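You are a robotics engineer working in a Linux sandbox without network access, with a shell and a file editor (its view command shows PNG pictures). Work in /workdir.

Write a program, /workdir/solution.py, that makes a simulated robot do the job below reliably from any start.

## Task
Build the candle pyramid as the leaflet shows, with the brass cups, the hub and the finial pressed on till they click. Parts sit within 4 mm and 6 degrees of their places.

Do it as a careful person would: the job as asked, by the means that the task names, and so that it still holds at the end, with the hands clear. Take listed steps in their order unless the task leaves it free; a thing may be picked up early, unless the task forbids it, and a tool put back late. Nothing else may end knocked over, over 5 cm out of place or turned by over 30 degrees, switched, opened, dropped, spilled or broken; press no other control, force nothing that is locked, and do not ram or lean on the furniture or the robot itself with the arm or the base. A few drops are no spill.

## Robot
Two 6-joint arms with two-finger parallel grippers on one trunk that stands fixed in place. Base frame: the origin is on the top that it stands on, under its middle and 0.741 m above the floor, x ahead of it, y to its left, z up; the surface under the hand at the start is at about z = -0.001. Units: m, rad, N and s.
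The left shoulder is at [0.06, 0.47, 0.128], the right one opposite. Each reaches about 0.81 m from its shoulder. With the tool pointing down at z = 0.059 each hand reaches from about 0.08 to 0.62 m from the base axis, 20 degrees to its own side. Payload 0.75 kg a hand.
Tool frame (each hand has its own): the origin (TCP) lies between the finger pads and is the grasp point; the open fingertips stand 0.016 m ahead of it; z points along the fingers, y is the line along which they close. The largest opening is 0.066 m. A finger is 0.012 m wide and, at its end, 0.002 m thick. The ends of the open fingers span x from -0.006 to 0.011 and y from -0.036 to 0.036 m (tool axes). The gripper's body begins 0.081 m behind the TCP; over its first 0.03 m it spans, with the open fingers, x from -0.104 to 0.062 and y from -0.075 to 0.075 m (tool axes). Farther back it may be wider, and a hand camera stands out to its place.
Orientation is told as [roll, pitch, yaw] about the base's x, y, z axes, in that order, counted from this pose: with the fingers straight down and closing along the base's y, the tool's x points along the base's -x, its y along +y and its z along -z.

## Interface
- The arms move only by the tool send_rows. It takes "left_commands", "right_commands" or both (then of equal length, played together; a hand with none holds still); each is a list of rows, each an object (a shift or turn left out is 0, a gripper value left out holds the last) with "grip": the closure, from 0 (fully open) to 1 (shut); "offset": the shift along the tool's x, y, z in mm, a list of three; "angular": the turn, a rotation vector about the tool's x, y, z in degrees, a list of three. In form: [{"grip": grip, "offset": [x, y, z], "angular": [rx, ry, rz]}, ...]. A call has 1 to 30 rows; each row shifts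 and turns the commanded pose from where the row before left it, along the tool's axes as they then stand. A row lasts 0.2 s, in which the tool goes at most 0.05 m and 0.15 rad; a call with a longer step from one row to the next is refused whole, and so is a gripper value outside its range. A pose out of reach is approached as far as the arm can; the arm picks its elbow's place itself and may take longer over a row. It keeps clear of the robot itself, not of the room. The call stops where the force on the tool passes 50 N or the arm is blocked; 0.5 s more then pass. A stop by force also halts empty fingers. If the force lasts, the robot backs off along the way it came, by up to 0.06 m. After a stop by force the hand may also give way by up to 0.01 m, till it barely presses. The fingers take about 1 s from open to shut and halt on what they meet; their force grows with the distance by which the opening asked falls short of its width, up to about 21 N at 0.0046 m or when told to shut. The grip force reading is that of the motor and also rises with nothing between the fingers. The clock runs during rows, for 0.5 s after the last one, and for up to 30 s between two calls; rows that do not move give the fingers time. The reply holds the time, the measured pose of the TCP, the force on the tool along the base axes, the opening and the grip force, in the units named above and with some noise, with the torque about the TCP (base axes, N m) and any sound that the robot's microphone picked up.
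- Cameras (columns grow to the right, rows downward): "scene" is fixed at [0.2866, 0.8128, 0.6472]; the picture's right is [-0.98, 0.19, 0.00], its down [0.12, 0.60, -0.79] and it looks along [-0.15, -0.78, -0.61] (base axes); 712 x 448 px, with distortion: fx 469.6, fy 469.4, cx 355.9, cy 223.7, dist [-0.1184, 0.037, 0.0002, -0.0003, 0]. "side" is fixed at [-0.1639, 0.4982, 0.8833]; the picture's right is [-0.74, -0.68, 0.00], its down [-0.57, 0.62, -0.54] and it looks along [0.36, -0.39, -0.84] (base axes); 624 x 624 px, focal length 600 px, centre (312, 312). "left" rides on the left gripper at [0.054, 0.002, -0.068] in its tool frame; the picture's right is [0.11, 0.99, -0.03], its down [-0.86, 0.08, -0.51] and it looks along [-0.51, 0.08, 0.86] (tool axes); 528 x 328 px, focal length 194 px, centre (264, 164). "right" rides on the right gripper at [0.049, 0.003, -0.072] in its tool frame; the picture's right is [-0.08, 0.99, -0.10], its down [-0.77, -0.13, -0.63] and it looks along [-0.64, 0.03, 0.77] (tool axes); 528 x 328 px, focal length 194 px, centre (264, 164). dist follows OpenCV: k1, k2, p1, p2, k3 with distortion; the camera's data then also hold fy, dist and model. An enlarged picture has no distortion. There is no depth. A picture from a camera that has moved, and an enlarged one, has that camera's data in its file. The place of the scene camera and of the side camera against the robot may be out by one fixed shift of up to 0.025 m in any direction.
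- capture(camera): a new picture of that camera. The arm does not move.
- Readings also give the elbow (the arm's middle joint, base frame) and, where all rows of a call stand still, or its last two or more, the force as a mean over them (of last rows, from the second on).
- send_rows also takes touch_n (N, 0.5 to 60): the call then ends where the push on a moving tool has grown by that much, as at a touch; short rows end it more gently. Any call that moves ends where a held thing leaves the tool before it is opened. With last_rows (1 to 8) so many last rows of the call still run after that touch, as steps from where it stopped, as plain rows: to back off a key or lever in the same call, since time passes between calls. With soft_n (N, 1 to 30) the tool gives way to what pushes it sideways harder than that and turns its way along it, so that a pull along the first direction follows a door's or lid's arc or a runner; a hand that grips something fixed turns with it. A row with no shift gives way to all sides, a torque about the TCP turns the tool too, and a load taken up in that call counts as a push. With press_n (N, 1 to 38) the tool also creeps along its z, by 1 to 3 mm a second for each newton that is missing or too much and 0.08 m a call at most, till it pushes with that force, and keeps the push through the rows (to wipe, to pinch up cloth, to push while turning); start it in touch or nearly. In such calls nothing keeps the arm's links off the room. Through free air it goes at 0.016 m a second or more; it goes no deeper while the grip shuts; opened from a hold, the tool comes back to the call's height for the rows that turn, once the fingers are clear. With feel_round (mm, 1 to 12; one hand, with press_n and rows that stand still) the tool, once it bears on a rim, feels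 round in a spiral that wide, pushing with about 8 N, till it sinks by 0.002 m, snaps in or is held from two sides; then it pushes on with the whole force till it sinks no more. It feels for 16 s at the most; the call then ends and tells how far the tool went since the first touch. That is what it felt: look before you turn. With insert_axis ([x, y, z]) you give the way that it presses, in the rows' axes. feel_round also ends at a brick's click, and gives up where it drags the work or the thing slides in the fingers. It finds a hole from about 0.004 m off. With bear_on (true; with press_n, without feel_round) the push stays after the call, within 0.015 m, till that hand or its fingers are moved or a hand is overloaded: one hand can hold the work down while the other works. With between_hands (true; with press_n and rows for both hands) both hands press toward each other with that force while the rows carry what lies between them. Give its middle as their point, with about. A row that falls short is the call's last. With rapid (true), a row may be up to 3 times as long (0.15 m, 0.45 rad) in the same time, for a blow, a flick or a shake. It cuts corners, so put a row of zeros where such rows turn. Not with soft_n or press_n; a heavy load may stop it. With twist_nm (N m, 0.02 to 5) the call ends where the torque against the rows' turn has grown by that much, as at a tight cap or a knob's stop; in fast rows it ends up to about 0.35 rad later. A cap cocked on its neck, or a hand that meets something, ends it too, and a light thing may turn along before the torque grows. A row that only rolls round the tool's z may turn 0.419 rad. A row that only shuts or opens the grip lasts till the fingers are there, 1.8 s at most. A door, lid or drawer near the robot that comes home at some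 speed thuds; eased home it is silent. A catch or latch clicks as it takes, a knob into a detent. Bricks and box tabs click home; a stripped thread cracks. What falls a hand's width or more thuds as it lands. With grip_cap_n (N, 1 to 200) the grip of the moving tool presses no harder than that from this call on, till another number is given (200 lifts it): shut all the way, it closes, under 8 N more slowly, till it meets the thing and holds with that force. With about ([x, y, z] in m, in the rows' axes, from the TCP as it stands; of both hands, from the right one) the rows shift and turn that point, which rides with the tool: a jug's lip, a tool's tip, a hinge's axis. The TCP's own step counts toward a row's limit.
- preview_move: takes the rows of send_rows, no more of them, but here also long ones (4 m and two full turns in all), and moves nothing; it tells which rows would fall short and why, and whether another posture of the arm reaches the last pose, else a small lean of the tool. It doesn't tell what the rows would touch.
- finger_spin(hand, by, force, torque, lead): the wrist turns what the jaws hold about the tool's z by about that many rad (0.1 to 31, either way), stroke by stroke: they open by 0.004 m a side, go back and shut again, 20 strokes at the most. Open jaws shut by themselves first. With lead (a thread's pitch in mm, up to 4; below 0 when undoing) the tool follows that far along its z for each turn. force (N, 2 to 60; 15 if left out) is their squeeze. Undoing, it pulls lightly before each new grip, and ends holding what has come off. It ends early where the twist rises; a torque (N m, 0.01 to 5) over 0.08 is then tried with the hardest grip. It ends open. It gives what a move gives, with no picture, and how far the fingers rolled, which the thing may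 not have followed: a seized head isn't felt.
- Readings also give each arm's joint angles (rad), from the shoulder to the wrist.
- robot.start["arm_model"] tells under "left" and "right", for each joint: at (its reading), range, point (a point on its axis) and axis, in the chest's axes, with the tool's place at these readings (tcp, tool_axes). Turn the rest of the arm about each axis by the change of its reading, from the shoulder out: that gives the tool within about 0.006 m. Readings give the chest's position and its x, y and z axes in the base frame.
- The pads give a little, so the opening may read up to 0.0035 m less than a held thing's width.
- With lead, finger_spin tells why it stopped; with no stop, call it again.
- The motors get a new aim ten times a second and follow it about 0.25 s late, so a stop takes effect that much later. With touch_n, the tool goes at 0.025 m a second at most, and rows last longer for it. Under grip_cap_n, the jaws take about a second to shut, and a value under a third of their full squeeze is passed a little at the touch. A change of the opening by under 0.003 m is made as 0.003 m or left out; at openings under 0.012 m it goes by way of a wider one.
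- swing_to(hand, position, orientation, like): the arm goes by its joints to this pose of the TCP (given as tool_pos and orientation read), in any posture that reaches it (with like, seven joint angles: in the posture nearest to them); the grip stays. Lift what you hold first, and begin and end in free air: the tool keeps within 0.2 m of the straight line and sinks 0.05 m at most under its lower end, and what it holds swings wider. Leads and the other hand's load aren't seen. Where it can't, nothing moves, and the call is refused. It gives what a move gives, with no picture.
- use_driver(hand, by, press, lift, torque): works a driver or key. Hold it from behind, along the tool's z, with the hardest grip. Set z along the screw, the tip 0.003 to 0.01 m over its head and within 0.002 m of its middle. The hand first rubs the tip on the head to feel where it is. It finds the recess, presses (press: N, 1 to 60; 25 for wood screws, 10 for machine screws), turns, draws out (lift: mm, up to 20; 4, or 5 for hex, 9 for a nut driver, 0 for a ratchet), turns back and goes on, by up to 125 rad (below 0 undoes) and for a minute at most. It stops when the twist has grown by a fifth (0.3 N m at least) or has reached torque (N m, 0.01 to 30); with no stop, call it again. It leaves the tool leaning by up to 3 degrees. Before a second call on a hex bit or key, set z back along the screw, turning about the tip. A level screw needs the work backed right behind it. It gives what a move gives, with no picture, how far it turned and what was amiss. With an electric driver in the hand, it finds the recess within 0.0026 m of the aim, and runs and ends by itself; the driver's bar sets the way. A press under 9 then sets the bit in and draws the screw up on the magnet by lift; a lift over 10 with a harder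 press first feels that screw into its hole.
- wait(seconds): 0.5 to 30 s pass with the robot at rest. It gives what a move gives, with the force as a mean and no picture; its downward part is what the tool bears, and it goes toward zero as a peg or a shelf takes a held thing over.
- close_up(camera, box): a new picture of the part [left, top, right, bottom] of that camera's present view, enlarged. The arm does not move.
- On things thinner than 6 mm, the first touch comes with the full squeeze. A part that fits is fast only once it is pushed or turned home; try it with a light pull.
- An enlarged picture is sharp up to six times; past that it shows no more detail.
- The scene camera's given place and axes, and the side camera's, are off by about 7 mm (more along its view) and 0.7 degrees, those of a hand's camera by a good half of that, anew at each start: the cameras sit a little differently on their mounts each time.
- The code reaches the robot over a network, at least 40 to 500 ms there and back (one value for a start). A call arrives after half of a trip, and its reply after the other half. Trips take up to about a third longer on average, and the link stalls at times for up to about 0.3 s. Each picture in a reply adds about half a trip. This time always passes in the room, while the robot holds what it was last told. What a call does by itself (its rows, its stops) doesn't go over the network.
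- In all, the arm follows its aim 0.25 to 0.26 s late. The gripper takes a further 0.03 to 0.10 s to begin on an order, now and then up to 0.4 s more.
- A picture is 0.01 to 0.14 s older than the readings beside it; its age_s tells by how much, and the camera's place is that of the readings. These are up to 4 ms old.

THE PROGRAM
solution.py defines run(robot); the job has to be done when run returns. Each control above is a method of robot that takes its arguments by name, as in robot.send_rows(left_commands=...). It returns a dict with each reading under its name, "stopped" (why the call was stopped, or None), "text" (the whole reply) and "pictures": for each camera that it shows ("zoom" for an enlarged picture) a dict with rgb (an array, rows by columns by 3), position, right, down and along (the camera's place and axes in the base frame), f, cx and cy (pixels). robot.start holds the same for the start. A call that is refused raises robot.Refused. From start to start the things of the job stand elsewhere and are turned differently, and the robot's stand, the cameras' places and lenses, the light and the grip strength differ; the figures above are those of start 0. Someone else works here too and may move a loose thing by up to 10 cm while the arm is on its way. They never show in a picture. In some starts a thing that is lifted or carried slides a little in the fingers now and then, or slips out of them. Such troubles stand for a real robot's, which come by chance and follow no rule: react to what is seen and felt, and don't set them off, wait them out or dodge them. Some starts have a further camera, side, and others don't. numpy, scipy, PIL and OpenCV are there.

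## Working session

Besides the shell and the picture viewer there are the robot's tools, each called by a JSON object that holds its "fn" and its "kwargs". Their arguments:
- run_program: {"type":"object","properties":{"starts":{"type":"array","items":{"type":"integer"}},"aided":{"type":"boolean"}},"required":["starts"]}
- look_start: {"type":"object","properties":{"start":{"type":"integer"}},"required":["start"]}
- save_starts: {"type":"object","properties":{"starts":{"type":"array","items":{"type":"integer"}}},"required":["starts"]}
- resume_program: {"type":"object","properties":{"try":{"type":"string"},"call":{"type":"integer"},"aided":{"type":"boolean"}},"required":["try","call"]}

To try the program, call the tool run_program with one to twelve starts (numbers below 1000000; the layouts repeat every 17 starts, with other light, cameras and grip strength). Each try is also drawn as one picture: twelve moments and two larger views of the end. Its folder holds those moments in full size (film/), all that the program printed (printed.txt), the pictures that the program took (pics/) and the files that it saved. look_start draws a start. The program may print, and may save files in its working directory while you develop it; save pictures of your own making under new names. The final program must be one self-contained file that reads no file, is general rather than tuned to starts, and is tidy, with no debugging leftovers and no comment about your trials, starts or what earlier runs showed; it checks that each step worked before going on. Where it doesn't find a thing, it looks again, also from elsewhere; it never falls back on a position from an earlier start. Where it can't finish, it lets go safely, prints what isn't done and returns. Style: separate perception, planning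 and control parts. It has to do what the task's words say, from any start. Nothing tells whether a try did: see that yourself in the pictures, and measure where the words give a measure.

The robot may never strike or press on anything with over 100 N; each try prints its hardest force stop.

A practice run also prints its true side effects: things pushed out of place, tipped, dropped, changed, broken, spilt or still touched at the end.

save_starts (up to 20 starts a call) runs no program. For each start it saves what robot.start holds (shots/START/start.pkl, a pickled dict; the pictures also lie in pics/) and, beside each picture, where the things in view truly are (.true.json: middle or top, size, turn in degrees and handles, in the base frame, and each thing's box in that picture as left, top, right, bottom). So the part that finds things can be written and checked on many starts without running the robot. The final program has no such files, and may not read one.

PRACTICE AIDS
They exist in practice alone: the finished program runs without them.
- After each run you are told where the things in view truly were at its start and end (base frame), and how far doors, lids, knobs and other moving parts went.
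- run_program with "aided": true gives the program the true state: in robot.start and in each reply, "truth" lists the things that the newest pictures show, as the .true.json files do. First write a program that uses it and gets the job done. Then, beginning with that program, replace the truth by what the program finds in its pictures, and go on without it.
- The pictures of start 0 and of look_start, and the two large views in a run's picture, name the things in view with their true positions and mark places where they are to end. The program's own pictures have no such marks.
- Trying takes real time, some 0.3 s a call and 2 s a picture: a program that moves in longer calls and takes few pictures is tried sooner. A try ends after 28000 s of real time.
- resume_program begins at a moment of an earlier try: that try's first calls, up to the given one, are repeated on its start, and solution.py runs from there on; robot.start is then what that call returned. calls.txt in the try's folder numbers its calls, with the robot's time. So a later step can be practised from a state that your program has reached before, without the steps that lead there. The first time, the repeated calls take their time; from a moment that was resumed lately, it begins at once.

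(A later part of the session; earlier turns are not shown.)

```bash
cd /workdir; cat src/g_finding.py; cat src/i_control.py
```

```text
# ======================================================================================
# Perception: finding things and keeping track of them.
# ======================================================================================

WORK_AREA = np.array([(-20, -540), (700, 540)])
GOOD_MATCH, SURE_MATCH = 0.45, 0.68

Find = namedtuple("Find", "score pose")


def area_round(thing, half):
    return thing.centre()[:2] + np.array([[-half], [half]])


def ground_under(places, bodies):
    """The height of the table, or of a tray or the base, at these places."""
    points, heights = np.c_[places, np.full(len(places), 8.0)], np.zeros(len(places))
    for owner, shape, pose in bodies:
        if owner and owner.kind in (BASE, TRAY):
            heights[shape.solids[0].distance(apply(inverse(pose), points)) < 0] = TRAY_HEIGHT
    return heights


class ColourHull:
    """Where, over an area of the table, the pictures show a kind's colour that no known body explains.

    With `on_base`, what stands out from the base's wood counts too.
    """

    def __init__(self, kind, pictures, area, bodies, on_base):
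        self.kind, self.cell, self.on_base = kind, max(2.5, kind.shape.radius / 25), on_base
        self.border = int(kind.shape.radius / self.cell) + 6
        self.corner = area[0] - self.border * self.cell
        self.rows, self.columns = ((area[1] - area[0]) / self.cell).astype(int) + 2 * self.border
        self.places = self.corner + self.cell * lattice(range(self.rows), range(self.columns))
        self.raised = ground_under(self.places, bodies) > 0
        known = [body for body in bodies if body.owner is None or body.owner.kind.colour in (kind.colour, WHITE)]
        top = max(apply(pose, kind.shape.skin)[:, 2].max() for pose in kind.poses)
        self.heights = (np.arange(int(top / (2 * self.cell)) + 1) + 0.5) * 2 * self.cell
        layers = (len(self.heights), self.rows, self.columns)
        votes, voters, least = (np.full(layers, value, np.float32) for value in (0.1, 0.3, 1.0))
        for picture in pictures:
            evidence = self.evidence(picture, known)
            for i, height in enumerate(self.heights):
                vote, voter = cv2.split(self.warp(evidence, picture, height))
                votes[i] += vote
                voters[i] += voter
                np.minimum(least[i], vote + 1 - voter, out=least[i])
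        self.support = votes / voters
        self.solid = np.minimum(least, self.support)

    def evidence(self, picture, known):
        likeness, telling = map(np.float32, picture.colour_map(self.kind.colour))
        for body in known + picture.robot_screens():
            covered = picture.covered_by(body)
            if body.shape is BASE.shape and self.on_base and covered.any():
                tones = np.log(picture.image[covered] + DARK_LEVEL)
                likeness[covered] *= ramp(norm(contrast(tones - np.median(tones, 0)), axis=1), 0.35, 0.7)
            else:
                telling[covered] = 0
        row, column = np.indices(telling.shape)
        right, down, ahead = picture.pose()[2, :3]
        telling[right * (column - picture.centre[0]) + down * (row - picture.centre[1]) + ahead * picture.focal > 0] = 0
        return cv2.merge([likeness * telling, telling])

    def warp(self, image, picture, height):
        grid = np.array([(0, self.cell, self.corner[0]), (self.cell, 0, self.corner[1]), (0, 0, height), (0, 0, 1)])
        lens = np.array([(picture.focal, 0, picture.centre[0]), (0, picture.focal, picture.centre[1]), (0, 0, 1)])
        return cv2.warpPerspective(image, lens @ inverse(picture.pose())[:3] @ grid, (self.columns, self.rows),
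                                   flags=cv2.INTER_LINEAR | cv2.WARP_INVERSE_MAP)

    def lookup(self, volume, cells, points):
        layer = np.clip(points[:, 2] / (2 * self.cell), 0, len(self.heights) - 1).astype(int)
        row, column = np.round(points[:, :2] / self.cell).astype(int).T
        return volume.ravel()[cells[:, None] + (layer * self.rows + row) * self.columns + column].mean(1)

    def surround(self, pose):
        """Points close beside the shape as it is seen from above."""
        shape = self.kind.shape
        points = shape.centre + (shape.extent + 3 * self.cell) * dice.uniform(-1, 1, (6000, 3))
        points = points[(abs(shape.distance(points) - 2 * self.cell) < 0.5 * self.cell) & (apply(pose, points)[:, 2] > 0)]
        for height in (1e4, -1e4):
            points = points[~shape.hides(points, apply(inverse(pose), height * UP), self.cell)]
        return scattered(points, 30)

    def scores(self, rest):
        """How well the colour fills the shape but not its surroundings, for its turns and likely places."""
        kind = self.kind
        core = kind.filling[norm(kind.filling - kind.filling.mean(0), axis=1).argmin()]
        rest = shift(*-apply(rest, core)[:2], 0) @ rest
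        cells = np.arange(self.rows * self.columns).reshape(self.rows, -1)
        cells = cells[self.border:-self.border, self.border:-self.border].ravel()
        cells = cells[self.raised[cells] == (apply(rest, kind.shape.skin)[:, 2].min() > 3)]
        cells = cells[self.lookup(self.support, cells, apply(rest, core[None])) > 0.35]
        poses = spins(1 if kind.symmetry > 2 and abs(rest[2, 2]) > 0.99 else 48) @ rest
        inside, beside = np.vstack([kind.filling[:20], scattered(kind.filling[:500], 15)]), self.surround(rest)
        scores = np.array([self.lookup(self.support, cells, apply(pose, inside))
                           - self.lookup(self.solid, cells, apply(pose, beside)) for pose in poses])
        return scores, poses, self.places[cells]

    def guesses(self, count):
        """The likeliest poses at each of so many separate places."""
        tables = [self.scores(rest) for rest in self.kind.poses]
        for _ in range(count):
            scores, _, places = max(tables, key=lambda table: table[0].max(initial=0))
            best = scores.max(initial=0)
            if best < 0.15:
                return
            middle, found = places[scores.max(0).argmax()], []
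            for scores, poses, places in tables:
                near = norm(places - middle, axis=1) < np.clip(0.6 * self.kind.shape.radius, 20, 45)
                here, scores[:, near] = scores * near, 0
                for _ in range(3):
                    if here.max(initial=0) > 0.65 * best:
                        i, j = np.unravel_index(here.argmax(), here.shape)
                        found.append(Find(here[i, j], shift(*places[j], 0) @ poses[i]))
                        here[np.cos((np.arange(len(poses)) - i) * 2 * math.pi / len(poses)) > 0.77] = 0
            yield sorted(found, key=lambda find: -find.score)[:12]


def refined(kind, guess, pictures, screens):
    """The guess fitted to the edges in its clearest pictures."""
    points = apply(guess.pose, kind.filling[:30])
    clearest = sorted(pictures, key=lambda picture: -picture.shows(points, screens).mean() ** 2
                      * picture.focal / norm(picture.pose()[:3, 3] - points[0]))[:3]
    slack = max(3, kind.shape.radius / 20)
    height, tilt = (20, 4) if kind is BASE else (3, 5) if kind.pinches else (0.5, 0.5)
    covariance = level_doubt(kind, guess.pose, (slack, slack, height), (tilt, tilt, 20 if kind.symmetry > 2 else 5))
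    pose, matches = fit(kind.shape, guess.pose, covariance, clearest, screens)
    return Find(quality(matches) + 0.2 * (guess.score - 0.6) - 2 * buried_share(kind, pose, screens), pose)


def buried_share(kind, pose, bodies):
    """How much of a lying part would be inside a tray or the base; an upright one may stand in a hole."""
    points = apply(pose, kind.filling[:300])
    return sum((shape.solids[0].distance(apply(inverse(at), points)) < -2).mean() for owner, shape, at in bodies
               if owner.kind in (BASE, TRAY) and abs(pose[2, 2]) < 0.5)


def overlap(shape, pose, other):
    return (shape.distance(apply(inverse(other) @ pose, shape.skin)) < 2).mean() > 0.05


class Scene:
    """Both arms and all the things that have been found."""

    def __init__(self, start):
        self.belief, self.things = Belief(), []
        size = Unknown(self.belief, np.ones(1), np.diag([0.05 ** 2]))
        self.chains = [Chain(self.belief, side, size, start) for side in SIDES]
        for chain in self.chains:
            chain.gain = balance([chain.lens["rgb"]])
        self.surveyed = False

    def posture(self):
        return {chain: (chain.joints, chain.gap) for chain in self.chains}

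    def of(self, kind):
        return [thing for thing in self.things if thing.kind is kind]

    def bodies(self, *without):
        return [thing.body() for thing in self.things if thing not in without and not thing.lost]

    def with_riders(self, thing):
        """The thing and all that is built on it."""
        return [thing] + [rider for other in self.things if other.parent is thing for rider in self.with_riders(other)]

    def add(self, kind):
        self.things.append(Thing(self.belief, kind))
        return self.things[-1]

    def add_rack(self):
        """Puts the rack, which the vanes hide, at that end of a tray where they stand."""
        middle = np.median([vane.pose()[:3, 3] for vane in self.of(VANE)], 0)
        tray, pose = min(((tray, tray.pose() @ spin) for tray in self.of(TRAY) for spin in spins(2)),
                         key=lambda option: norm(apply(option[1], RACK.shape.centre) - middle))
        self.add(RACK).put(tray, pose, doubt(1, 1))

    def doubt_in(self, picture, thing):
        slope = thing.jacobian_in(picture)
        return slope @ self.belief.covariance @ slope.T + doubt(0.3, 0.1)

    def observe_rotor(self, hub, vanes, pictures):
        """The vanes hide the hub's holes, but show within their play how it is turned."""
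        shape = Shape(HUB.shape.solids + [Block(apply(vane.seat.place @ VANE_DROOP, solid.corners))
                                          for vane in vanes for solid in VANE.shape.solids[1:]], [HUB.shape.holes], grain=20)
        _, matches = fit(shape, hub.pose(), self.doubt_in(pictures[0], hub), pictures, self.bodies(hub, *vanes))
        if quality(matches) > 0.8 * GOOD_MATCH:
            self.belief.learn([sighting_of(hub, match, doubt(2, (3, 3, 1))) for match in matches])

    def observe(self, thing, pictures):
        """Looks for the thing about where it should be, learns from what is seen and tells the quality."""
        if vanes := [vane for vane in self.of(VANE) if vane.seat and vane.parent is thing]:
            self.observe_rotor(thing, vanes, pictures)
        shape, screens = thing.kind.shape, self.bodies(thing)
        covariance = self.doubt_in(pictures[0], thing)
        pose, matches = fit(shape, thing.pose(), covariance, pictures, screens)
        if thing.parent in self.chains:
            gross_slip = thing.slip_doubt(2.5)
            slipped, rivals = fit(shape, thing.pose(), covariance + gross_slip, pictures, screens)
            if quality(rivals) > max(GOOD_MATCH, quality(matches) + 0.1):
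                pose = slipped
                thing.loosen(gross_slip)
        matches = [snap([outline], doubt(0.7, 0.7, shift(*shape.centre)), np.zeros(6), 3)[1][0]
                   for outline in outlines_of(shape, pose, pictures, screens)]
        if quality(matches) > GOOD_MATCH:
            self.belief.learn([sighting_of(thing, match) for match in matches if quality([match]) > 0.7 * GOOD_MATCH])
        return quality(matches)

    def spread(self, thing, other):
        """How unsure it is, sideways, where the thing's origin lies against the other thing."""
        posture = self.posture()
        slope = (adjoint(shift(*-thing.pose()[:3, 3])) @ (thing.jacobian(posture) - other.jacobian(posture)))[:2]
        return math.sqrt(np.linalg.eigvalsh(slope @ self.belief.covariance @ slope.T)[-1])

    def respin(self, thing, pictures, count):
        """Picks, of so many turns about its axis, the one at which the thing and its riders match the pictures."""
        riders, pose = self.with_riders(thing), thing.pose()
        screens, places = self.bodies(*riders), [inverse(pose) @ rider.pose() for rider in riders]

        def score(spin):
            outlines = [outline for rider, place in zip(riders, places)
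                        for outline in outlines_of(rider.kind.shape, pose @ spin @ place, pictures, screens, 3.0)]
            return sum(outline.scores(np.zeros((1, 6)), 2)[0] - 0.3 * outline.weights.sum() for outline in outlines)

        thing.put(thing.parent, pose @ max(spins(count), key=score), doubt(1, (0.3, 0.3, 1.5)))
        self.observe(thing, pictures)

    def finds(self, kind, pictures, area, count, without=()):
        """Up to so many poses, best first, at which the pictures show a thing of this kind that is not yet known."""
        screens = self.bodies(*without)
        stands = [body for chain in self.chains for body in chain.stand()]
        found, chosen = [], []
        for guesses in ColourHull(kind, pictures, area, screens + stands, self.surveyed).guesses(2 * count + 8):
            found.append(max((refined(kind, guess, pictures, screens) for guess in guesses), key=lambda find: find.score))
            chosen = []
            for find in sorted(found, key=lambda find: -find.score):
                if find.score > GOOD_MATCH and not any(overlap(kind.shape, find.pose, other.pose) for other in chosen):
                    chosen.append(find)
            if len(found) > count and sum(find.score > SURE_MATCH for find in chosen) >= count:
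                break
        return [find.pose for find in chosen[:count]]

    def locate(self, things, pictures, area):
        """Finds things of one kind afresh; tells whether the pictures show them all."""
        kind, riders = things[0].kind, [rider for thing in things for rider in self.with_riders(thing)]
        poses = self.finds(kind, pictures, area, len(things), riders)
        for thing, pose in zip(things, poses):
            thing.put(None, pose, level_doubt(kind, pose, 2, 3))
        return len(poses) == len(things)

    def follow_tray(self, tray, pictures):
        """Finds a tray anew; if it has been moved, what it carries has gone along."""
        cargo = [thing for thing in self.things if thing.kind.pinches and not (thing.parent or thing.lost)
                 and ground_under(thing.centre()[None, :2], [tray.body()])[0]]
        for pose in self.finds(TRAY, pictures, area_round(tray, 120), 1, self.with_riders(tray)):
            move = max((pose @ spin @ inverse(tray.pose()) for spin in spins(2)), key=np.trace)
            if norm(apply(move, tray.skin()) - tray.skin(), axis=1).max() > 8:
                for thing in (tray, *cargo):
                    thing.put(None, move @ thing.pose(), doubt(2, 2))


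# ======================================================================================
# Control. The joints are soft and have friction, so each aim leads its joint by a little.
# ======================================================================================

FRICTION_LEAD = np.array([4.7, 10, 7, 1.2, 1.2, 5]) * 1e-3
JOINT_GIVE = np.array([4, 3.6, 3.8, 12, 11, 15]) * 1e-6
TOUCH = 4.5
TRAVEL_PACE, CARRY_PACE, WORK_PACE, NEAR_ENOUGH = 55, 35, 6, 12
READING_SIGNS = {"left": np.array([-1, 1, 1, -1, 1, -1]), "right": np.ones(6)}


class Setback(Exception):
    """A step did not go as planned; it may be tried again."""


def sag(joints):
    """How far the arm's own weight turns each joint past its aim."""
    angles = joints[1], joints[1] + joints[2], joints[3], joints[4]
    (upper, lower, roll, bend), (co_upper, co_lower, co_roll, co_bend) = np.sin(angles), np.cos(angles)
    elbow = 11.2 * lower + 2.2 * (lower * co_bend + co_lower * co_roll * bend)
    return 1e-3 * np.array([0, elbow + 19 * upper + 3.3 * co_upper, elbow, -9 * lower * roll * bend,
                            7.5 * (co_lower * bend + lower * co_roll * co_bend), 0])


class Arm:
    def __init__(self, robot, scene, chain):
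        self.robot, self.scene, self.chain, self.side = robot, scene, chain, chain.side
        self.command, self.in_step = read_tool(robot.start, self.side), False
        self.bearing, self.clicks, self.trail = 0.0, 0, []

    @property
    def load(self):
        return next((thing for thing in self.scene.things if thing.parent is self.chain), None)

    def call(self, control, **arguments):
        try:
            return getattr(self.robot, control)(**arguments)
        except self.robot.Refused as refusal:
            self.in_step = False
            raise Setback(f"a call was refused: {refusal}") from refusal

    def take(self, reply):
        force = reply[f"{self.side}_contact_force"]
        self.clicks += any(sound in str(reply.get("heard")) for sound in ("click", "snap"))
        self.bearing = force[2]
        for chain in self.scene.chains:
            chain.read(reply)
        lag = norm((self.command - link_poses(self.chain.joints - sag(self.chain.joints))[-1])[:3, 3])
        if reply["stopped"] or "out of reach" in reply["text"] or lag > 25 + 3 * norm(force):
            self.command, self.in_step = read_tool(reply, self.side), False
            raise Setback(reply["stopped"] or f"the {self.side} arm does not follow")

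    def rows(self, aims):
        """The rows that command these joint angles, one for each unless the step is too long for one."""
        for previous, aim in zip([joints_for(self.command), *aims], aims):
            step = twist_of(inverse(self.command) @ link_poses(aim)[-1])
            parts = int(max(norm(step[:3]) / 45, norm(step[3:]) / 0.135)) + 1
            for pose in link_poses(np.linspace(previous, aim, parts + 1)[1:])[-1]:
                step = twist_of(inverse(self.command) @ pose)
                offset, angular = step[:3].round(1), (step[3:] / DEG).round(2)
                self.command = self.command @ nudge(np.r_[offset, angular * DEG])
                yield {"offset": offset.tolist(), "angular": angular.tolist()}

    def send(self, aims, gap=None):
        rows = self.rows(aims)
        while batch := list(itertools.islice(rows, 30)):
            if gap is not None:
                batch[0]["grip"] = float(np.clip(1 - gap / FULL_GAP, 0, 1))
            self.take(self.call("send_rows", **{f"{self.side}_commands": batch}))

    def set_gap(self, gap):
        self.send([joints_for(self.command)] * 3, gap)

    def get_in_step(self):
        """Rows add up from the last command, which the robot may have cut short; naming it outright settles it."""
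        if self.in_step:
            return
        aim = self.chain.joints - sag(self.chain.joints)
        self.command, self.in_step = link_poses(aim)[-1], True
        with suppress(self.robot.Refused):
            self.take(self.robot.swing_to(
                hand=self.side, position=((self.command[:3, 3] + shoulder_of(self.side)) / 1000).tolist(),
                orientation=Rotation.from_matrix((self.command @ FINGERS_DOWN)[:3, :3]).as_euler("xyz").tolist(),
                like=np.insert(aim * READING_SIGNS[self.side], 2, 0).tolist()))

    def follow(self, path, pace):
        """Moves through these joint angles by up to `pace` millimetres a row, slowly at the ends and corners."""
        path = np.array(path)
        if not (np.isfinite(path).all() and in_range(path[-1], reserve=1)):
            raise Setback("a pose is out of reach")
        self.get_in_step()
        marks = np.r_[0, np.cumsum(travel(path[:-1], path[1:]))]
        headings = unit(np.diff(path, axis=0) * JOINT_LEVERS)
        corners, stations = marks[1:-1][(headings[:-1] * headings[1:]).sum(1) < 0.8], [0.0]
        while (done := stations[-1]) < marks[-1]:
            stations.append(done + min(pace, 4 + 0.7 * done, 1.5 + 0.35 * (marks[-1] - done), *(12 + 0.5 * abs(corners - done))))
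        joints = np.array([np.interp(stations, marks, angles) for angles in path.T]).T
        leads = FRICTION_LEAD * np.round(np.clip(np.diff(joints, axis=0) / 4e-4, -1, 1))
        self.send([angles - sag(angles) + lead for angles, lead in zip(joints[1:], leads)])

    def go(self, goal):
        """Travels to about these joint angles round all that is known; tells whether it got there."""
        for _ in range(2):
            path = travel(self.chain.joints, goal) > NEAR_ENOUGH and Space(self.scene, self.chain).route(goal, self.trail)
            if not path:
                break
            self.trail = self.trail[-20:] + path
            self.follow(path, CARRY_PACE if self.load else TRAVEL_PACE)
            self.in_step = False
        return travel(self.chain.joints, goal) <= NEAR_ENOUGH

    def slide(self, tool):
        """Moves the tool in a straight line, a short way or straight up or down."""
        start = self.chain.pose()
        twist = twist_of(inverse(start) @ tool)
        if norm((tool - start)[:2, 3]) > 30 or norm(twist[3:]) > 20 * DEG:
            raise Setback(f"the {self.side} hand is not where its work is")
        shares = np.linspace(0, 1, int(norm(twist[:3]) / 5) + 2)
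        self.follow(self.chain.solve(np.array([start @ nudge(share * twist) for share in shares])), WORK_PACE)

    def lift(self, height):
        self.slide(rise(height) @ self.chain.pose())

    def miss(self, tool, point):
        """How far this point of the hand is from where that tool pose puts it."""
        return apply(tool, point) - apply(self.chain.pose(), point)

    def edge(self, move, point, force):
        """Shifts the aim for this point of the hand, sparing the sticky waist, and bears down there by so much more."""
        self.get_in_step()
        screws = self.chain.screws(self.chain.joints, apply(self.chain.pose(), point))
        step = np.linalg.lstsq(screws[:, 1:] * np.repeat([1, 25], 3)[:, None], np.r_[move, 0, 0, 0], rcond=None)[0]
        start = joints_for(self.command)
        aim = start + np.r_[0, step] - force * JOINT_GIVE * screws[2] / self.chain.size
        if not in_range(aim, reserve=1.3):
            raise Setback("a pose is out of reach")
        self.send([(start + aim) / 2, aim])

    def sink(self, tool, point, stride, limit=TOUCH, way=UP):
        """Steers the hand down this way to the pose, till it bears with `limit` newtons or something clicks.

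        Tells how high above the pose it ends.
        """
        miss, steered, gained, pushed, clicks = self.miss(tool, point), np.zeros(2), 0.0, 0.0, self.clicks
        for _ in range(40):
            if miss[2] > -0.7 or self.bearing > limit or pushed > limit + 8 or self.clicks > clicks:
                break
            steering = np.clip(steered + 0.7 * (miss - miss[2] * way)[:2], -5, 5) - steered
            drop, push = (gained, 4) if self.bearing > TOUCH else (min(stride, 0.5 - miss[2]), 0)
            self.edge(np.r_[steering, 0] - drop * way, point, push)
            before, miss = miss, self.miss(tool, point)
            steered, gained, pushed = steered + steering, miss[2] - before[2], pushed + push
        return -miss[2]

    def let_up(self):
        with suppress(Setback):
            self.send(np.linspace(joints_for(self.command), self.chain.joints - sag(self.chain.joints), 4)[1:])

    def photograph(self, points=None):
        """A picture from the hand's camera: all of its view, or the part round these points."""
        if points is None:
            data = self.call("capture", camera=self.side)["pictures"][self.side]
        else:
            view = View(self.chain, self.scene.posture(), self.chain.lens)
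            pixels = np.clip(view.project(points), 0, view.size)
            half = view.size * np.clip(((np.ptp(pixels, axis=0) + 24) / view.size).max(), 1 / 6, 1) / 2
            middle = np.clip((pixels.min(0) + pixels.max(0)) / 2, half, view.size - half)
            frame = [int(round(edge)) for edge in (*(middle - half), *(middle + half))]
            data = self.call("close_up", camera=self.side, box=frame)["pictures"]["zoom"]
        self.chain.joints = joints_for(read_camera(data, self.side) @ inverse(self.chain.bracket))
        return Picture(self.chain, self.scene.posture(), data)
```

```bash
cd /workdir; cat src/h_planning.py
```

```text
# ======================================================================================
# Planning: free space, routes, places to look from, and grips.
# ======================================================================================

FAR, HOVER, LEAST_MARGIN, REGRIP_COST = 40.0, 25.0, 7.0, 2.5
ESCAPES = [UP, *(spin[:3] @ turn_y(slant * DEG)[:, 2] for slant in (40, 85) for spin in spins(8))]
BETWEEN_ARMS, NEAR_ARMS = ((150, 0), (360, 0)), ((200, 200), (200, -200), (400, 400), (400, -400))
JOINT_LEVERS = np.array([520, 520, 380, 240, 240, 110])
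RAISE_SHOULDER = -np.eye(6)[1] / JOINT_LEVERS[1]
BOUNDS = [Shape([box(*sides, 200)], grain=200) for sides in (
    ((690, 900), (-900, 900), (0, 900)), ((560, 900), (-900, 900), (430, 900)),
    ((150, 900), (-900, -570), (0, 100)), ((150, 900), (600, 900), (0, 80)))]
UNSEEN = Shape([box((0, 900), (-600, 600), (0, 170), 200), box((450, 900), (-600, 600), (0, 270), 200)], grain=200)


def parked(chain):
    return chain.solve(shift(260, 400 * SIDES[chain.side], 290) @ FINGERS_DOWN)


def travel(a, b):
    """About how far the hand moves between two sets of joint angles."""
    return norm((b - a) * JOINT_LEVERS, axis=-1)


class Space:
    """What one arm, and the thing it holds, has to keep clear of.

    For work on a part, that part and the other arm are left out, the fingers may go between
    the vanes, and there has to be room to travel off.
    """

    def __init__(self, scene, chain, part=None):
        self.chain, self.at_work = chain, part is not None
        self.table = np.clip(part.skin()[:, 2].min(), -4, 0) if part else 0
        self.loads = [thing for thing in scene.things if thing.parent is chain and thing is not part]
        other = next(other for other in scene.chains if other is not chain)
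        bodies = scene.bodies(part, *self.loads) + chain.stand() + other.stand()
        bodies += [Body(None, ROTOR_SWEEP, vane.parent.pose()) for vane in scene.of(VANE) if vane.seat][:1]
        shunned = [Body(None, shape, np.eye(4)) for shape in [MAST, *BOUNDS] + [UNSEEN] * (not scene.surveyed)]
        if not part:
            bodies, shunned = bodies + shunned, other.bodies(other.joints, FULL_GAP)
        self.berths = np.repeat([0.0, 8 if part else 25], [len(bodies), len(shunned)])
        bodies += shunned
        self.shapes = [body.shape for body in bodies]
        self.into = inverse(np.array([body.pose for body in bodies]))
        self.centres = np.array([shape.centre for shape in self.shapes])[:, None]
        self.extents = np.array([shape.extent for shape in self.shapes])[:, None]

    def clearance_of(self, shape, poses):
        points, slack = apply(poses, shape.skin), max(0.0, 0.4 * (shape.grain - 8))
        result = np.minimum(points[..., 2].min(1) - self.table, FAR)
        outside = np.maximum(abs(apply(self.into, apply(poses, shape.centre[None])[:, 0]) - self.centres) - self.extents, 0)
        near = norm(outside, axis=2) < shape.radius + FAR + self.berths[:, None]
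        if self.at_work and ROTOR_SWEEP in self.shapes:
            near[self.shapes.index(ROTOR_SWEEP)] &= shape in (PALM, FOREARM)
        for i in np.flatnonzero(near.any(1)):
            local = apply(self.into[i], points[near[i]])
            close = (abs(local - self.centres[i]) < self.extents[i] + FAR / 2 + self.berths[i] + slack).all(2)
            gaps = np.full(close.shape, FAR)
            gaps[close] = self.shapes[i].distance(local[close]) - self.berths[i] - slack
            result[near[i]] = np.minimum(result[near[i]], gaps.min(1))
        return result

    def clearance(self, joints, gap):
        """The room left round the arm and its load, for each set of joint angles."""
        bodies = self.chain.bodies(joints, gap)[:-1]
        bodies += [Body(load, load.kind.shape, self.chain.tool(joints) @ load.value) for load in self.loads]
        return np.minimum.reduce([guard_room(joints, gap)] + [self.clearance_of(shape, poses) for _, shape, poses in bodies])

    def passable(self, a, b, margin):
        path = np.linspace(a, b, int(travel(a, b) / 14) + 2)
        return all(self.clearance(part, self.chain.gap).min() > margin for part in (path[::5], path))

    def ladder(self, joints):
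        """Poses that lead from this one into the open; straight up by choice where something is close enough to touch."""
        rungs, rooms = [joints], [self.clearance(joints[None], self.chain.gap)[0]]
        for step in (15, 25, 30, 40, 40, 50, 50):
            tool = self.chain.tool(rungs[-1])
            ways = self.chain.solve(np.array([shift(*step * way) @ tool for way in ESCAPES]))
            ways = np.vstack([rungs[-1] + 0.6 * step * RAISE_SHOULDER, ways])
            room = self.clearance(ways, self.chain.gap)
            merits = np.minimum(room, 18) + 0.5 * self.chain.tool(ways)[:, 2, 3]
            merits[:2] += 100 * (rooms[-1] < 0)
            order = [i for i in np.argsort(-merits) if i == 0 or in_range(ways[i], 0.7)]
            best = next((i for i in order[:6] if self.passable(rungs[-1], ways[i], min(5.0, rooms[-1] - 2))), None)
            if best is None:
                break
            rungs.append(ways[best])
            rooms.append(room[best])
        return rungs, rooms

    def grow(self, paths, target):
        """Extends the nearest of the paths as far toward the target as it can go."""
        path = min(paths, key=lambda path: travel(path[-1], target))
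        line = np.linspace(path[-1], target, int(travel(path[-1], target) / 14) + 3)[1:]
        free = np.logical_and.accumulate(in_range(line, 0.7) & (self.clearance(line, self.chain.gap) > LEAST_MARGIN))
        if free[1]:
            path = [*path, line[free][-1 if free[-1] else -2]]
            paths.append(path)
        return path

    def detour(self, up, down, trail):
        """Grows paths at random from two ladders, and from the trail by which the arm came, till they meet."""
        forth, back = ([rungs[:i + 1] for i in range(len(rungs))] for rungs in (up, down))
        retreat = up[:1]
        for joints in trail[::-1]:
            if self.passable(retreat[-1], joints, 2):
                retreat = [*retreat, joints]
                forth.append(retreat)
        marks = np.array([up[0], down[0], parked(self.chain)])
        for first, second in [(forth, back), (back, forth)] * 100:
            lead = self.grow(first, dice.uniform(marks.min(0) - 0.5, marks.max(0) + 0.5))
            reply = self.grow(second, lead[-1])
            if travel(lead[-1], reply[-1]) < 1:
                return self.straightened((lead + reply[-2::-1])[::1 if first is forth else -1])
        return None

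    def straightened(self, path):
        for i in range(len(path)):
            farthest = next((j for j in range(len(path) - 1, i + 1, -1) if self.passable(path[i], path[j], 12)), i + 1)
            del path[i + 1:farthest]
        return path

    def route(self, goal, trail):
        """Joint angles that lead up, across and down to the goal, or None."""
        (up, room_up), (down, room_down) = self.ladder(self.chain.joints), self.ladder(goal)
        for margin in (15, LEAST_MARGIN):
            for i, j in sorted(itertools.product(range(len(up)), range(len(down))), key=sum):
                if min(room_up[i], room_down[j]) > margin and self.passable(up[i], down[j], margin):
                    return up[:i + 1] + down[j::-1]
        return self.detour(up, down, trail) if min(max(room_up), max(room_down)) > 0 else None


def vantage_points(chain, target, distances, elevations, count=3000):
    """Random joint angles with which the hand's camera looks at the target."""
    azimuth, roll = dice.uniform(0, 2 * math.pi, (2, count))
    cameras = shift(*target) @ turn_z(azimuth) @ turn_y(-(90 + dice.uniform(*elevations, count)) * DEG)
    cameras[:, :3, 3] -= cameras[:, :3, 2] * dice.uniform(*distances, (count, 1))
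    cameras = cameras @ turn_z(roll) @ turn_x(dice.uniform(-0.3, -0.1, count)) @ turn_y(dice.uniform(-0.3, 0.3, count))
    joints = chain.solve(cameras @ inverse(chain.camera.value))
    return joints[in_range(joints) & (abs(joints[:, 3]) < 1.7)]


def calibration_views(scene, chain, base):
    """Looks at the base, those first whose outcome is least sure."""
    joints = vantage_points(chain, base.centre(), (250, 400), (40, 88))[:120]
    joints = joints[Space(scene, chain).clearance(joints, FULL_GAP) > 16]

    def surprise(angles):
        slope = base.jacobian_in(View(chain, {chain: (angles, FULL_GAP)}, chain.lens))
        return np.linalg.slogdet(doubt(0.4, 0.2) + slope @ scene.belief.covariance @ slope.T)[1]

    return sorted(joints, key=surprise, reverse=True)


def clear_views(space, points, screens, posture, distance, elevation, unlike=()):
    """Looks at the points from about this distance and elevation, the clearest first.

    `unlike` holds eye positions whose line of sight should not be repeated.
    """
    chain, target = space.chain, points.mean(0)
    joints = np.vstack([chain.joints, vantage_points(chain, target, (0.7 * distance, 1.7 * distance), (10, 88))])
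    sight = (chain.tool(joints) @ chain.camera.value)[:, :3, 3] - target
    costs = ((np.arcsin(unit(sight)[:, 2]) / DEG - elevation) / 25) ** 2 + (np.log(norm(sight, axis=1) / distance) / 0.6) ** 2
    costs += travel(chain.joints, joints) / 1500
    for eye in unlike:
        costs += 2 * ramp(unit(sight) @ unit(eye - target), 0.6, 1)
    batches = np.array_split(costs.argsort(), len(costs) // 60 + 1)
    free = (i for batch in batches for i in batch[space.clearance(joints[batch], FULL_GAP) > 16])
    order = list(itertools.islice(free, 25))
    for i in order:
        view = View(chain, {**posture, chain: (joints[i], FULL_GAP)}, chain.lens)
        costs[i] += 5 * (1 - view.shows(points, screens).mean())
    return joints[sorted(order, key=lambda i: costs[i])]


Grip = namedtuple("Grip", "chain pinch pose")
Stop = namedtuple("Stop", "pose lift seat")
Move = namedtuple("Move", "chain pinch hold stop spin")


def grips_of(kind, chain):
    """The ways to hold a part such that only the finger pads touch it."""
    flips, yaws = (spins(1), spins(ROUND)[:ROUND // kind.symmetry]) if kind.symmetry > 2 else (spins(2), spins(1))
    for pinch, flip, pitch in itertools.product(kind.pinches, flips, range(-180, 180, 10)):
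        pose = shift(pinch.x, 0, pinch.z) @ PINCH_TURNS[pinch.along] @ turn_y(pitch * DEG) @ flip @ FINGERS_DOWN
        pose = pose @ shift(*-PINCH_POINT * chain.size) @ rise(-1.8 * pinch.tight)
        skin = apply(inverse(pose), kind.shape.skin) / chain.size
        beyond_pads = abs(skin[:, 1]) > pinch.width / 2 / chain.size + 0.5
        room = [finger.distance(skin[beyond_pads] - (0, sign * pinch.width / 2 / chain.size, 0)).min(initial=FAR)
                for sign, finger in FINGERS.items()]
        if min(room) > 0.5 and PALM.distance(skin).min() > 8:
            yield from (Grip(chain, pinch, yaw @ pose) for yaw in yaws)


def like_turns(kind):
    """The turns that leave a part the same to the fingers and to its seat."""
    turns = spins(kind.symmetry)
    return np.vstack([turns, turns @ rise(2 * kind.shape.centre[2]) @ FINGERS_DOWN]) if kind.reversible else turns


def open_gap(chain, pinch):
    return min(FULL_GAP, pinch.width / chain.size + (8 if pinch.tight else 13))


def way_out(tools):
    """The shift along the faces of the finger pads that raises the tool by a millimetre."""
    way = UP - tools[..., 2:3, 1] * tools[..., :3, 1]
    return way / way[..., 2:]


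def drawn_back(tools, height):
    result = tools.copy()
    result[..., :3, 3] += height * way_out(tools)
    return result


def awkwardness(chain, tools, lifts, reserve=0.0):
    """A cost for working at these tool poses and straight above them; infinite where the arm cannot."""
    costs = 1.2 * np.arccos(np.clip(-tools[..., 2, 2], -1, 1)) ** 2 + 12 * tools[..., 2, 1] ** 2
    upright = (tools[..., 2, 2] < 0.3 * (reserve - 1)) & (abs(tools[..., 2, 1]) < 0.72)
    low = tools[upright]
    high = low.copy()
    high[:, 2, 3] += np.broadcast_to(lifts, upright.shape)[upright]
    joints = chain.solve(np.array([low, high]))
    tight = ramp(joints, JOINT_RANGE[0] + 0.35, JOINT_RANGE[0]) + ramp(joints, JOINT_RANGE[1] - 0.2, JOINT_RANGE[1])
    costs[upright] += np.where(in_range(joints, reserve).all(0), 0.8 * (tight.max(0) ** 2).sum(1), np.inf)
    return np.where(upright, costs, np.inf)


def crampedness(space, tools, lift, gap, needed):
    """A cost for the lack of room at these tool poses and on the way up; infinite with less room than needed."""
    near = space.chain.solve(np.array([*(drawn_back(tools, share * HOVER) for share in (0, 0.5, 1)), rise(lift) @ tools]))
    raised = [near[-1] + height * RAISE_SHOULDER for height in (60, 130)]
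    room = space.clearance(np.vstack([*near, *raised]), gap).reshape(6, -1)
    usable = (room[:4].min(0) > needed) & in_range(near, 0.7).all(0)
    return np.where(usable, (0.8, 0.6, 0.6, 0.6, 1.4, 1.4) @ ramp(room, 10, 0) ** 2, np.inf)


def cheapest_chain(costs, goals):
    """Stops and grips, by turns, from stop 0 to one of the goals, given the cost of each grip at each stop."""
    reached, trail, best, steps = np.r_[0, np.full(len(costs) - 1, np.inf)], [], np.inf, None
    for _ in range(4):
        holding = reached[:, None] + costs
        arriving = holding.min(0) + costs + REGRIP_COST
        reached = arriving.min(1)
        trail.append((holding.argmin(0), arriving.argmin(1)))
        if reached[goals].min() < best:
            best, steps = reached[goals].min(), [goals[reached[goals].argmin()]]
            for source, grip in trail[::-1]:
                steps = [source[grip[steps[0]]], grip[steps[0]], *steps]
    return steps


def lay_bys(scene, thing, rests, wishes=BETWEEN_ARMS + NEAR_ARMS):
    """Ways to set a part down on the bare table, at about these places."""
    kind, places = thing.kind, lattice(range(60, 470, 15), range(-500, 500, 15), [8])
    bodies = scene.bodies(thing) + [Body(None, MAST, np.eye(4))] + [body for chain in scene.chains for body in chain.stand()]
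    room = np.minimum.reduce([shape.distance(apply(inverse(pose), places)) for _, shape, pose in bodies])
    for wish in dice.normal(wishes, 20 * thing.setbacks):
        place = places[(np.minimum(room, kind.shape.radius + 35) - 0.2 * norm(places[:, :2] - wish, axis=1)).argmax()]
        for rest in rests:
            rest = shift(*-apply(rest, kind.shape.centre)[:2], 0) @ rest
            for spin in spins(1 if kind.symmetry == ROUND and abs(rest[2, 2]) > 0.99 else 8):
                yield Stop(shift(*place[:2], 0) @ spin @ rest, HOVER, None)


def tippings(thing, share):
    """Poses just above the table from which a thing topples into a more upright rest, this share of the way there."""
    up = thing.pose()[2, :3]
    turns = [turn_onto(up, rest[2, :3]) for rest in thing.kind.rests if rest[2, 2] > max(up[2], 0) + 0.1]
    return [rise(8) @ thing.kind.grounded(turn_onto(apply(nudge(share * twist_of(whole)), up), UP)) for whole in turns]


def lift_for(kind):
    """How far a part has to rise to be clear of any seat it may be in."""
    return max(HOVER, *(step.depth + 8 for step in STEPS if step.kind is kind))


def plan_move(scene, thing, goals):
    """The first move on the best way to bring a thing, held or not, to one of the goals; or None.

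    The more setbacks the thing has met with, the more is left to chance; if it is hemmed in, less room has to do.
    """
    turns = like_turns(thing.kind)
    stops = [Stop(thing.pose(), lift_for(thing.kind), None), *goals, *lay_bys(scene, thing, thing.kind.rests)]
    held = [Grip(thing.parent, thing.pinch, inverse(thing.value))] if thing.parent in scene.chains else []
    grips = held + [grip for chain in scene.chains for grip in grips_of(thing.kind, chain)]
    spaces = {chain: Space(scene, chain, thing) for chain in scene.chains}
    poses, lifts = np.array([stop.pose @ turns for stop in stops]), np.array([[stop.lift] for stop in stops])
    leeway, needed = (np.arange(len(grips)) < len(held)) * 0.6, 0.7 - 0.8 * min(thing.hemmed_in, 4)
    costs = np.stack([awkwardness(grip.chain, poses @ grip.pose, lifts, reserve) + grip.pinch.cost / 2
                      for grip, reserve in zip(grips, leeway)], 1)
    costs += 0.3 * max(0, thing.setbacks - 1) * (dice.random(costs.shape[:2] + (1,)) + dice.random(len(turns)))
    if held:
        costs[0], costs[0, 0, 0] = np.inf, 0
    least, checked = costs.min(2), {(0, 0)} if held else set()
    while steps := cheapest_chain(least, np.arange(1, 1 + len(goals))):
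        unchecked = {(steps[i + side], steps[i]) for i in range(1, len(steps), 2) for side in (-1, 1)} - checked
        if not unchecked:
            grip, (take, leave) = grips[steps[1]], turns[costs[steps[:3:2], steps[1]].argmin(1)]
            return Move(grip.chain, grip.pinch, take @ grip.pose, stops[steps[2]], leave @ inverse(take))
        for s, g in unchecked:
            chain, pinch, pose = grips[g]
            usable = np.isfinite(costs[s, g])
            tools = poses[s, usable] @ pose
            costs[s, g, usable] += crampedness(spaces[chain], tools, stops[s].lift, open_gap(chain, pinch), needed - 2 * leeway[g])
            least[s, g] = costs[s, g].min()
        checked |= unchecked
    return None


class Seat(namedtuple("Seat", "host step index")):
    """Where a part belongs."""

    @property
    def place(self):
        return self.step.places[self.index]

    def pose(self):
        return self.host.pose() @ self.place

    def stop(self):
        return Stop(self.pose(), self.step.depth + 14, self)

    def guides(self, scene):
        """The things that the part has to find on its way in."""
        return scene.of(TURNTABLE) + scene.of(PILLAR) if self.step.kind is BEAM else [self.host]

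    def gates(self, scene):
        """For each mouth or tip on the way in: the pose to head for, and the height above it where they meet."""
        pose = self.pose()
        if self.step.kind is not BEAM:
            return [(pose, self.step.depth)]
        shaft, *pegs = (apply(inverse(pose) @ guide.pose(), 2 * guide.kind.shape.centre * UP) for guide in self.guides(scene))
        (x, y, _), (run, side, _) = np.mean(pegs, 0), pegs[1] - pegs[0]
        spin = turn_z(math.atan(side / run))
        return [(pose @ shift(*shaft[:2], 0) @ spin, shaft[2]), (pose @ shift(x, y, 0) @ spin, PEG)]


def free_seats(scene, step):
    taken = [(part.seat.host, part.seat.index) for part in scene.of(step.kind) if part.seat]
    return [Seat(host, step, index) for host in scene.of(step.host) for index in range(len(step.places))
            if (host, index) not in taken]


def goals_of(scene, step):
    """The free seats; of those that would be in each other's way, the farthest.

    The hub is to be turned so that no vane will lie square to the reach of the arm by the rack.
    """
    stops = [seat.stop() for seat in free_seats(scene, step)]
    if step.kind is VANE:
        return stops
    shoulders = [chain.shoulder()[:3, 3] for chain in scene.chains]
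    stop = max(stops, key=lambda stop: norm(stop.pose[:2, 3] - shoulders[0][:2]))
    if step.kind is HUB:
        x, y, _ = apply(inverse(stop.pose), min(shoulders, key=lambda shoulder: norm(shoulder - scene.of(RACK)[0].centre())))
        stop = stop._replace(pose=stop.pose @ turn_z(math.atan2(y, x)))
    return [stop]


def plan_step(scene, part, step):
    """The next move toward a seat or, for a part that keeps lying hopelessly, one that tips it over; or None."""
    shares = (1, 0.85, 0.7, 0.6) if part.hemmed_in > 1 else ()
    aims = [goals_of(scene, step)] + [list(lay_bys(scene, part, tippings(part, share), NEAR_ARMS)) for share in shares]
    return next(filter(None, (plan_move(scene, part, goals) for goals in aims if goals)), None)


def plan_stamp(scene, part):
    """How to set the fingertips on a part's crown, as upright as may be; or None.

    Gives the arm's chain, the tool's pose against the crown's place, and the point of the hand that touches.
    """
    crown, options = part.kind.crown, []
    turns = (spins(ROUND)[:, None] @ turn_y(np.arange(-50, 51, 10) * DEG) @ FINGERS_DOWN).reshape(-1, 4, 4)
    for chain in scene.chains:
        points = (FINGERTIP - np.outer(np.sign(turns[:, 2, 0].round(3)), (crown.edge, 0, 0))) * chain.size
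        poses = turns @ [shift(*-point) for point in points]
        tools = shift(*apply(part.pose(), crown.z * UP)) @ poses
        joints = chain.solve(tools)
        room = Space(scene, chain, part).clearance(joints, crown.gap)
        costs = awkwardness(chain, tools, HOVER) + 4 * (1 + turns[:, 2, 2]) + 2.5 * ramp(room, 15, 0) ** 2
        costs += np.minimum(travel(chain.joints, joints) / 400, 0.5) + 0.2 * part.setbacks * dice.random(len(costs))
        options += [(costs[i], chain, poses[i], points[i]) for i in np.flatnonzero(np.isfinite(costs) & (room > 0))]
    return min(options, key=lambda option: option[0])[1:] if options else None
```

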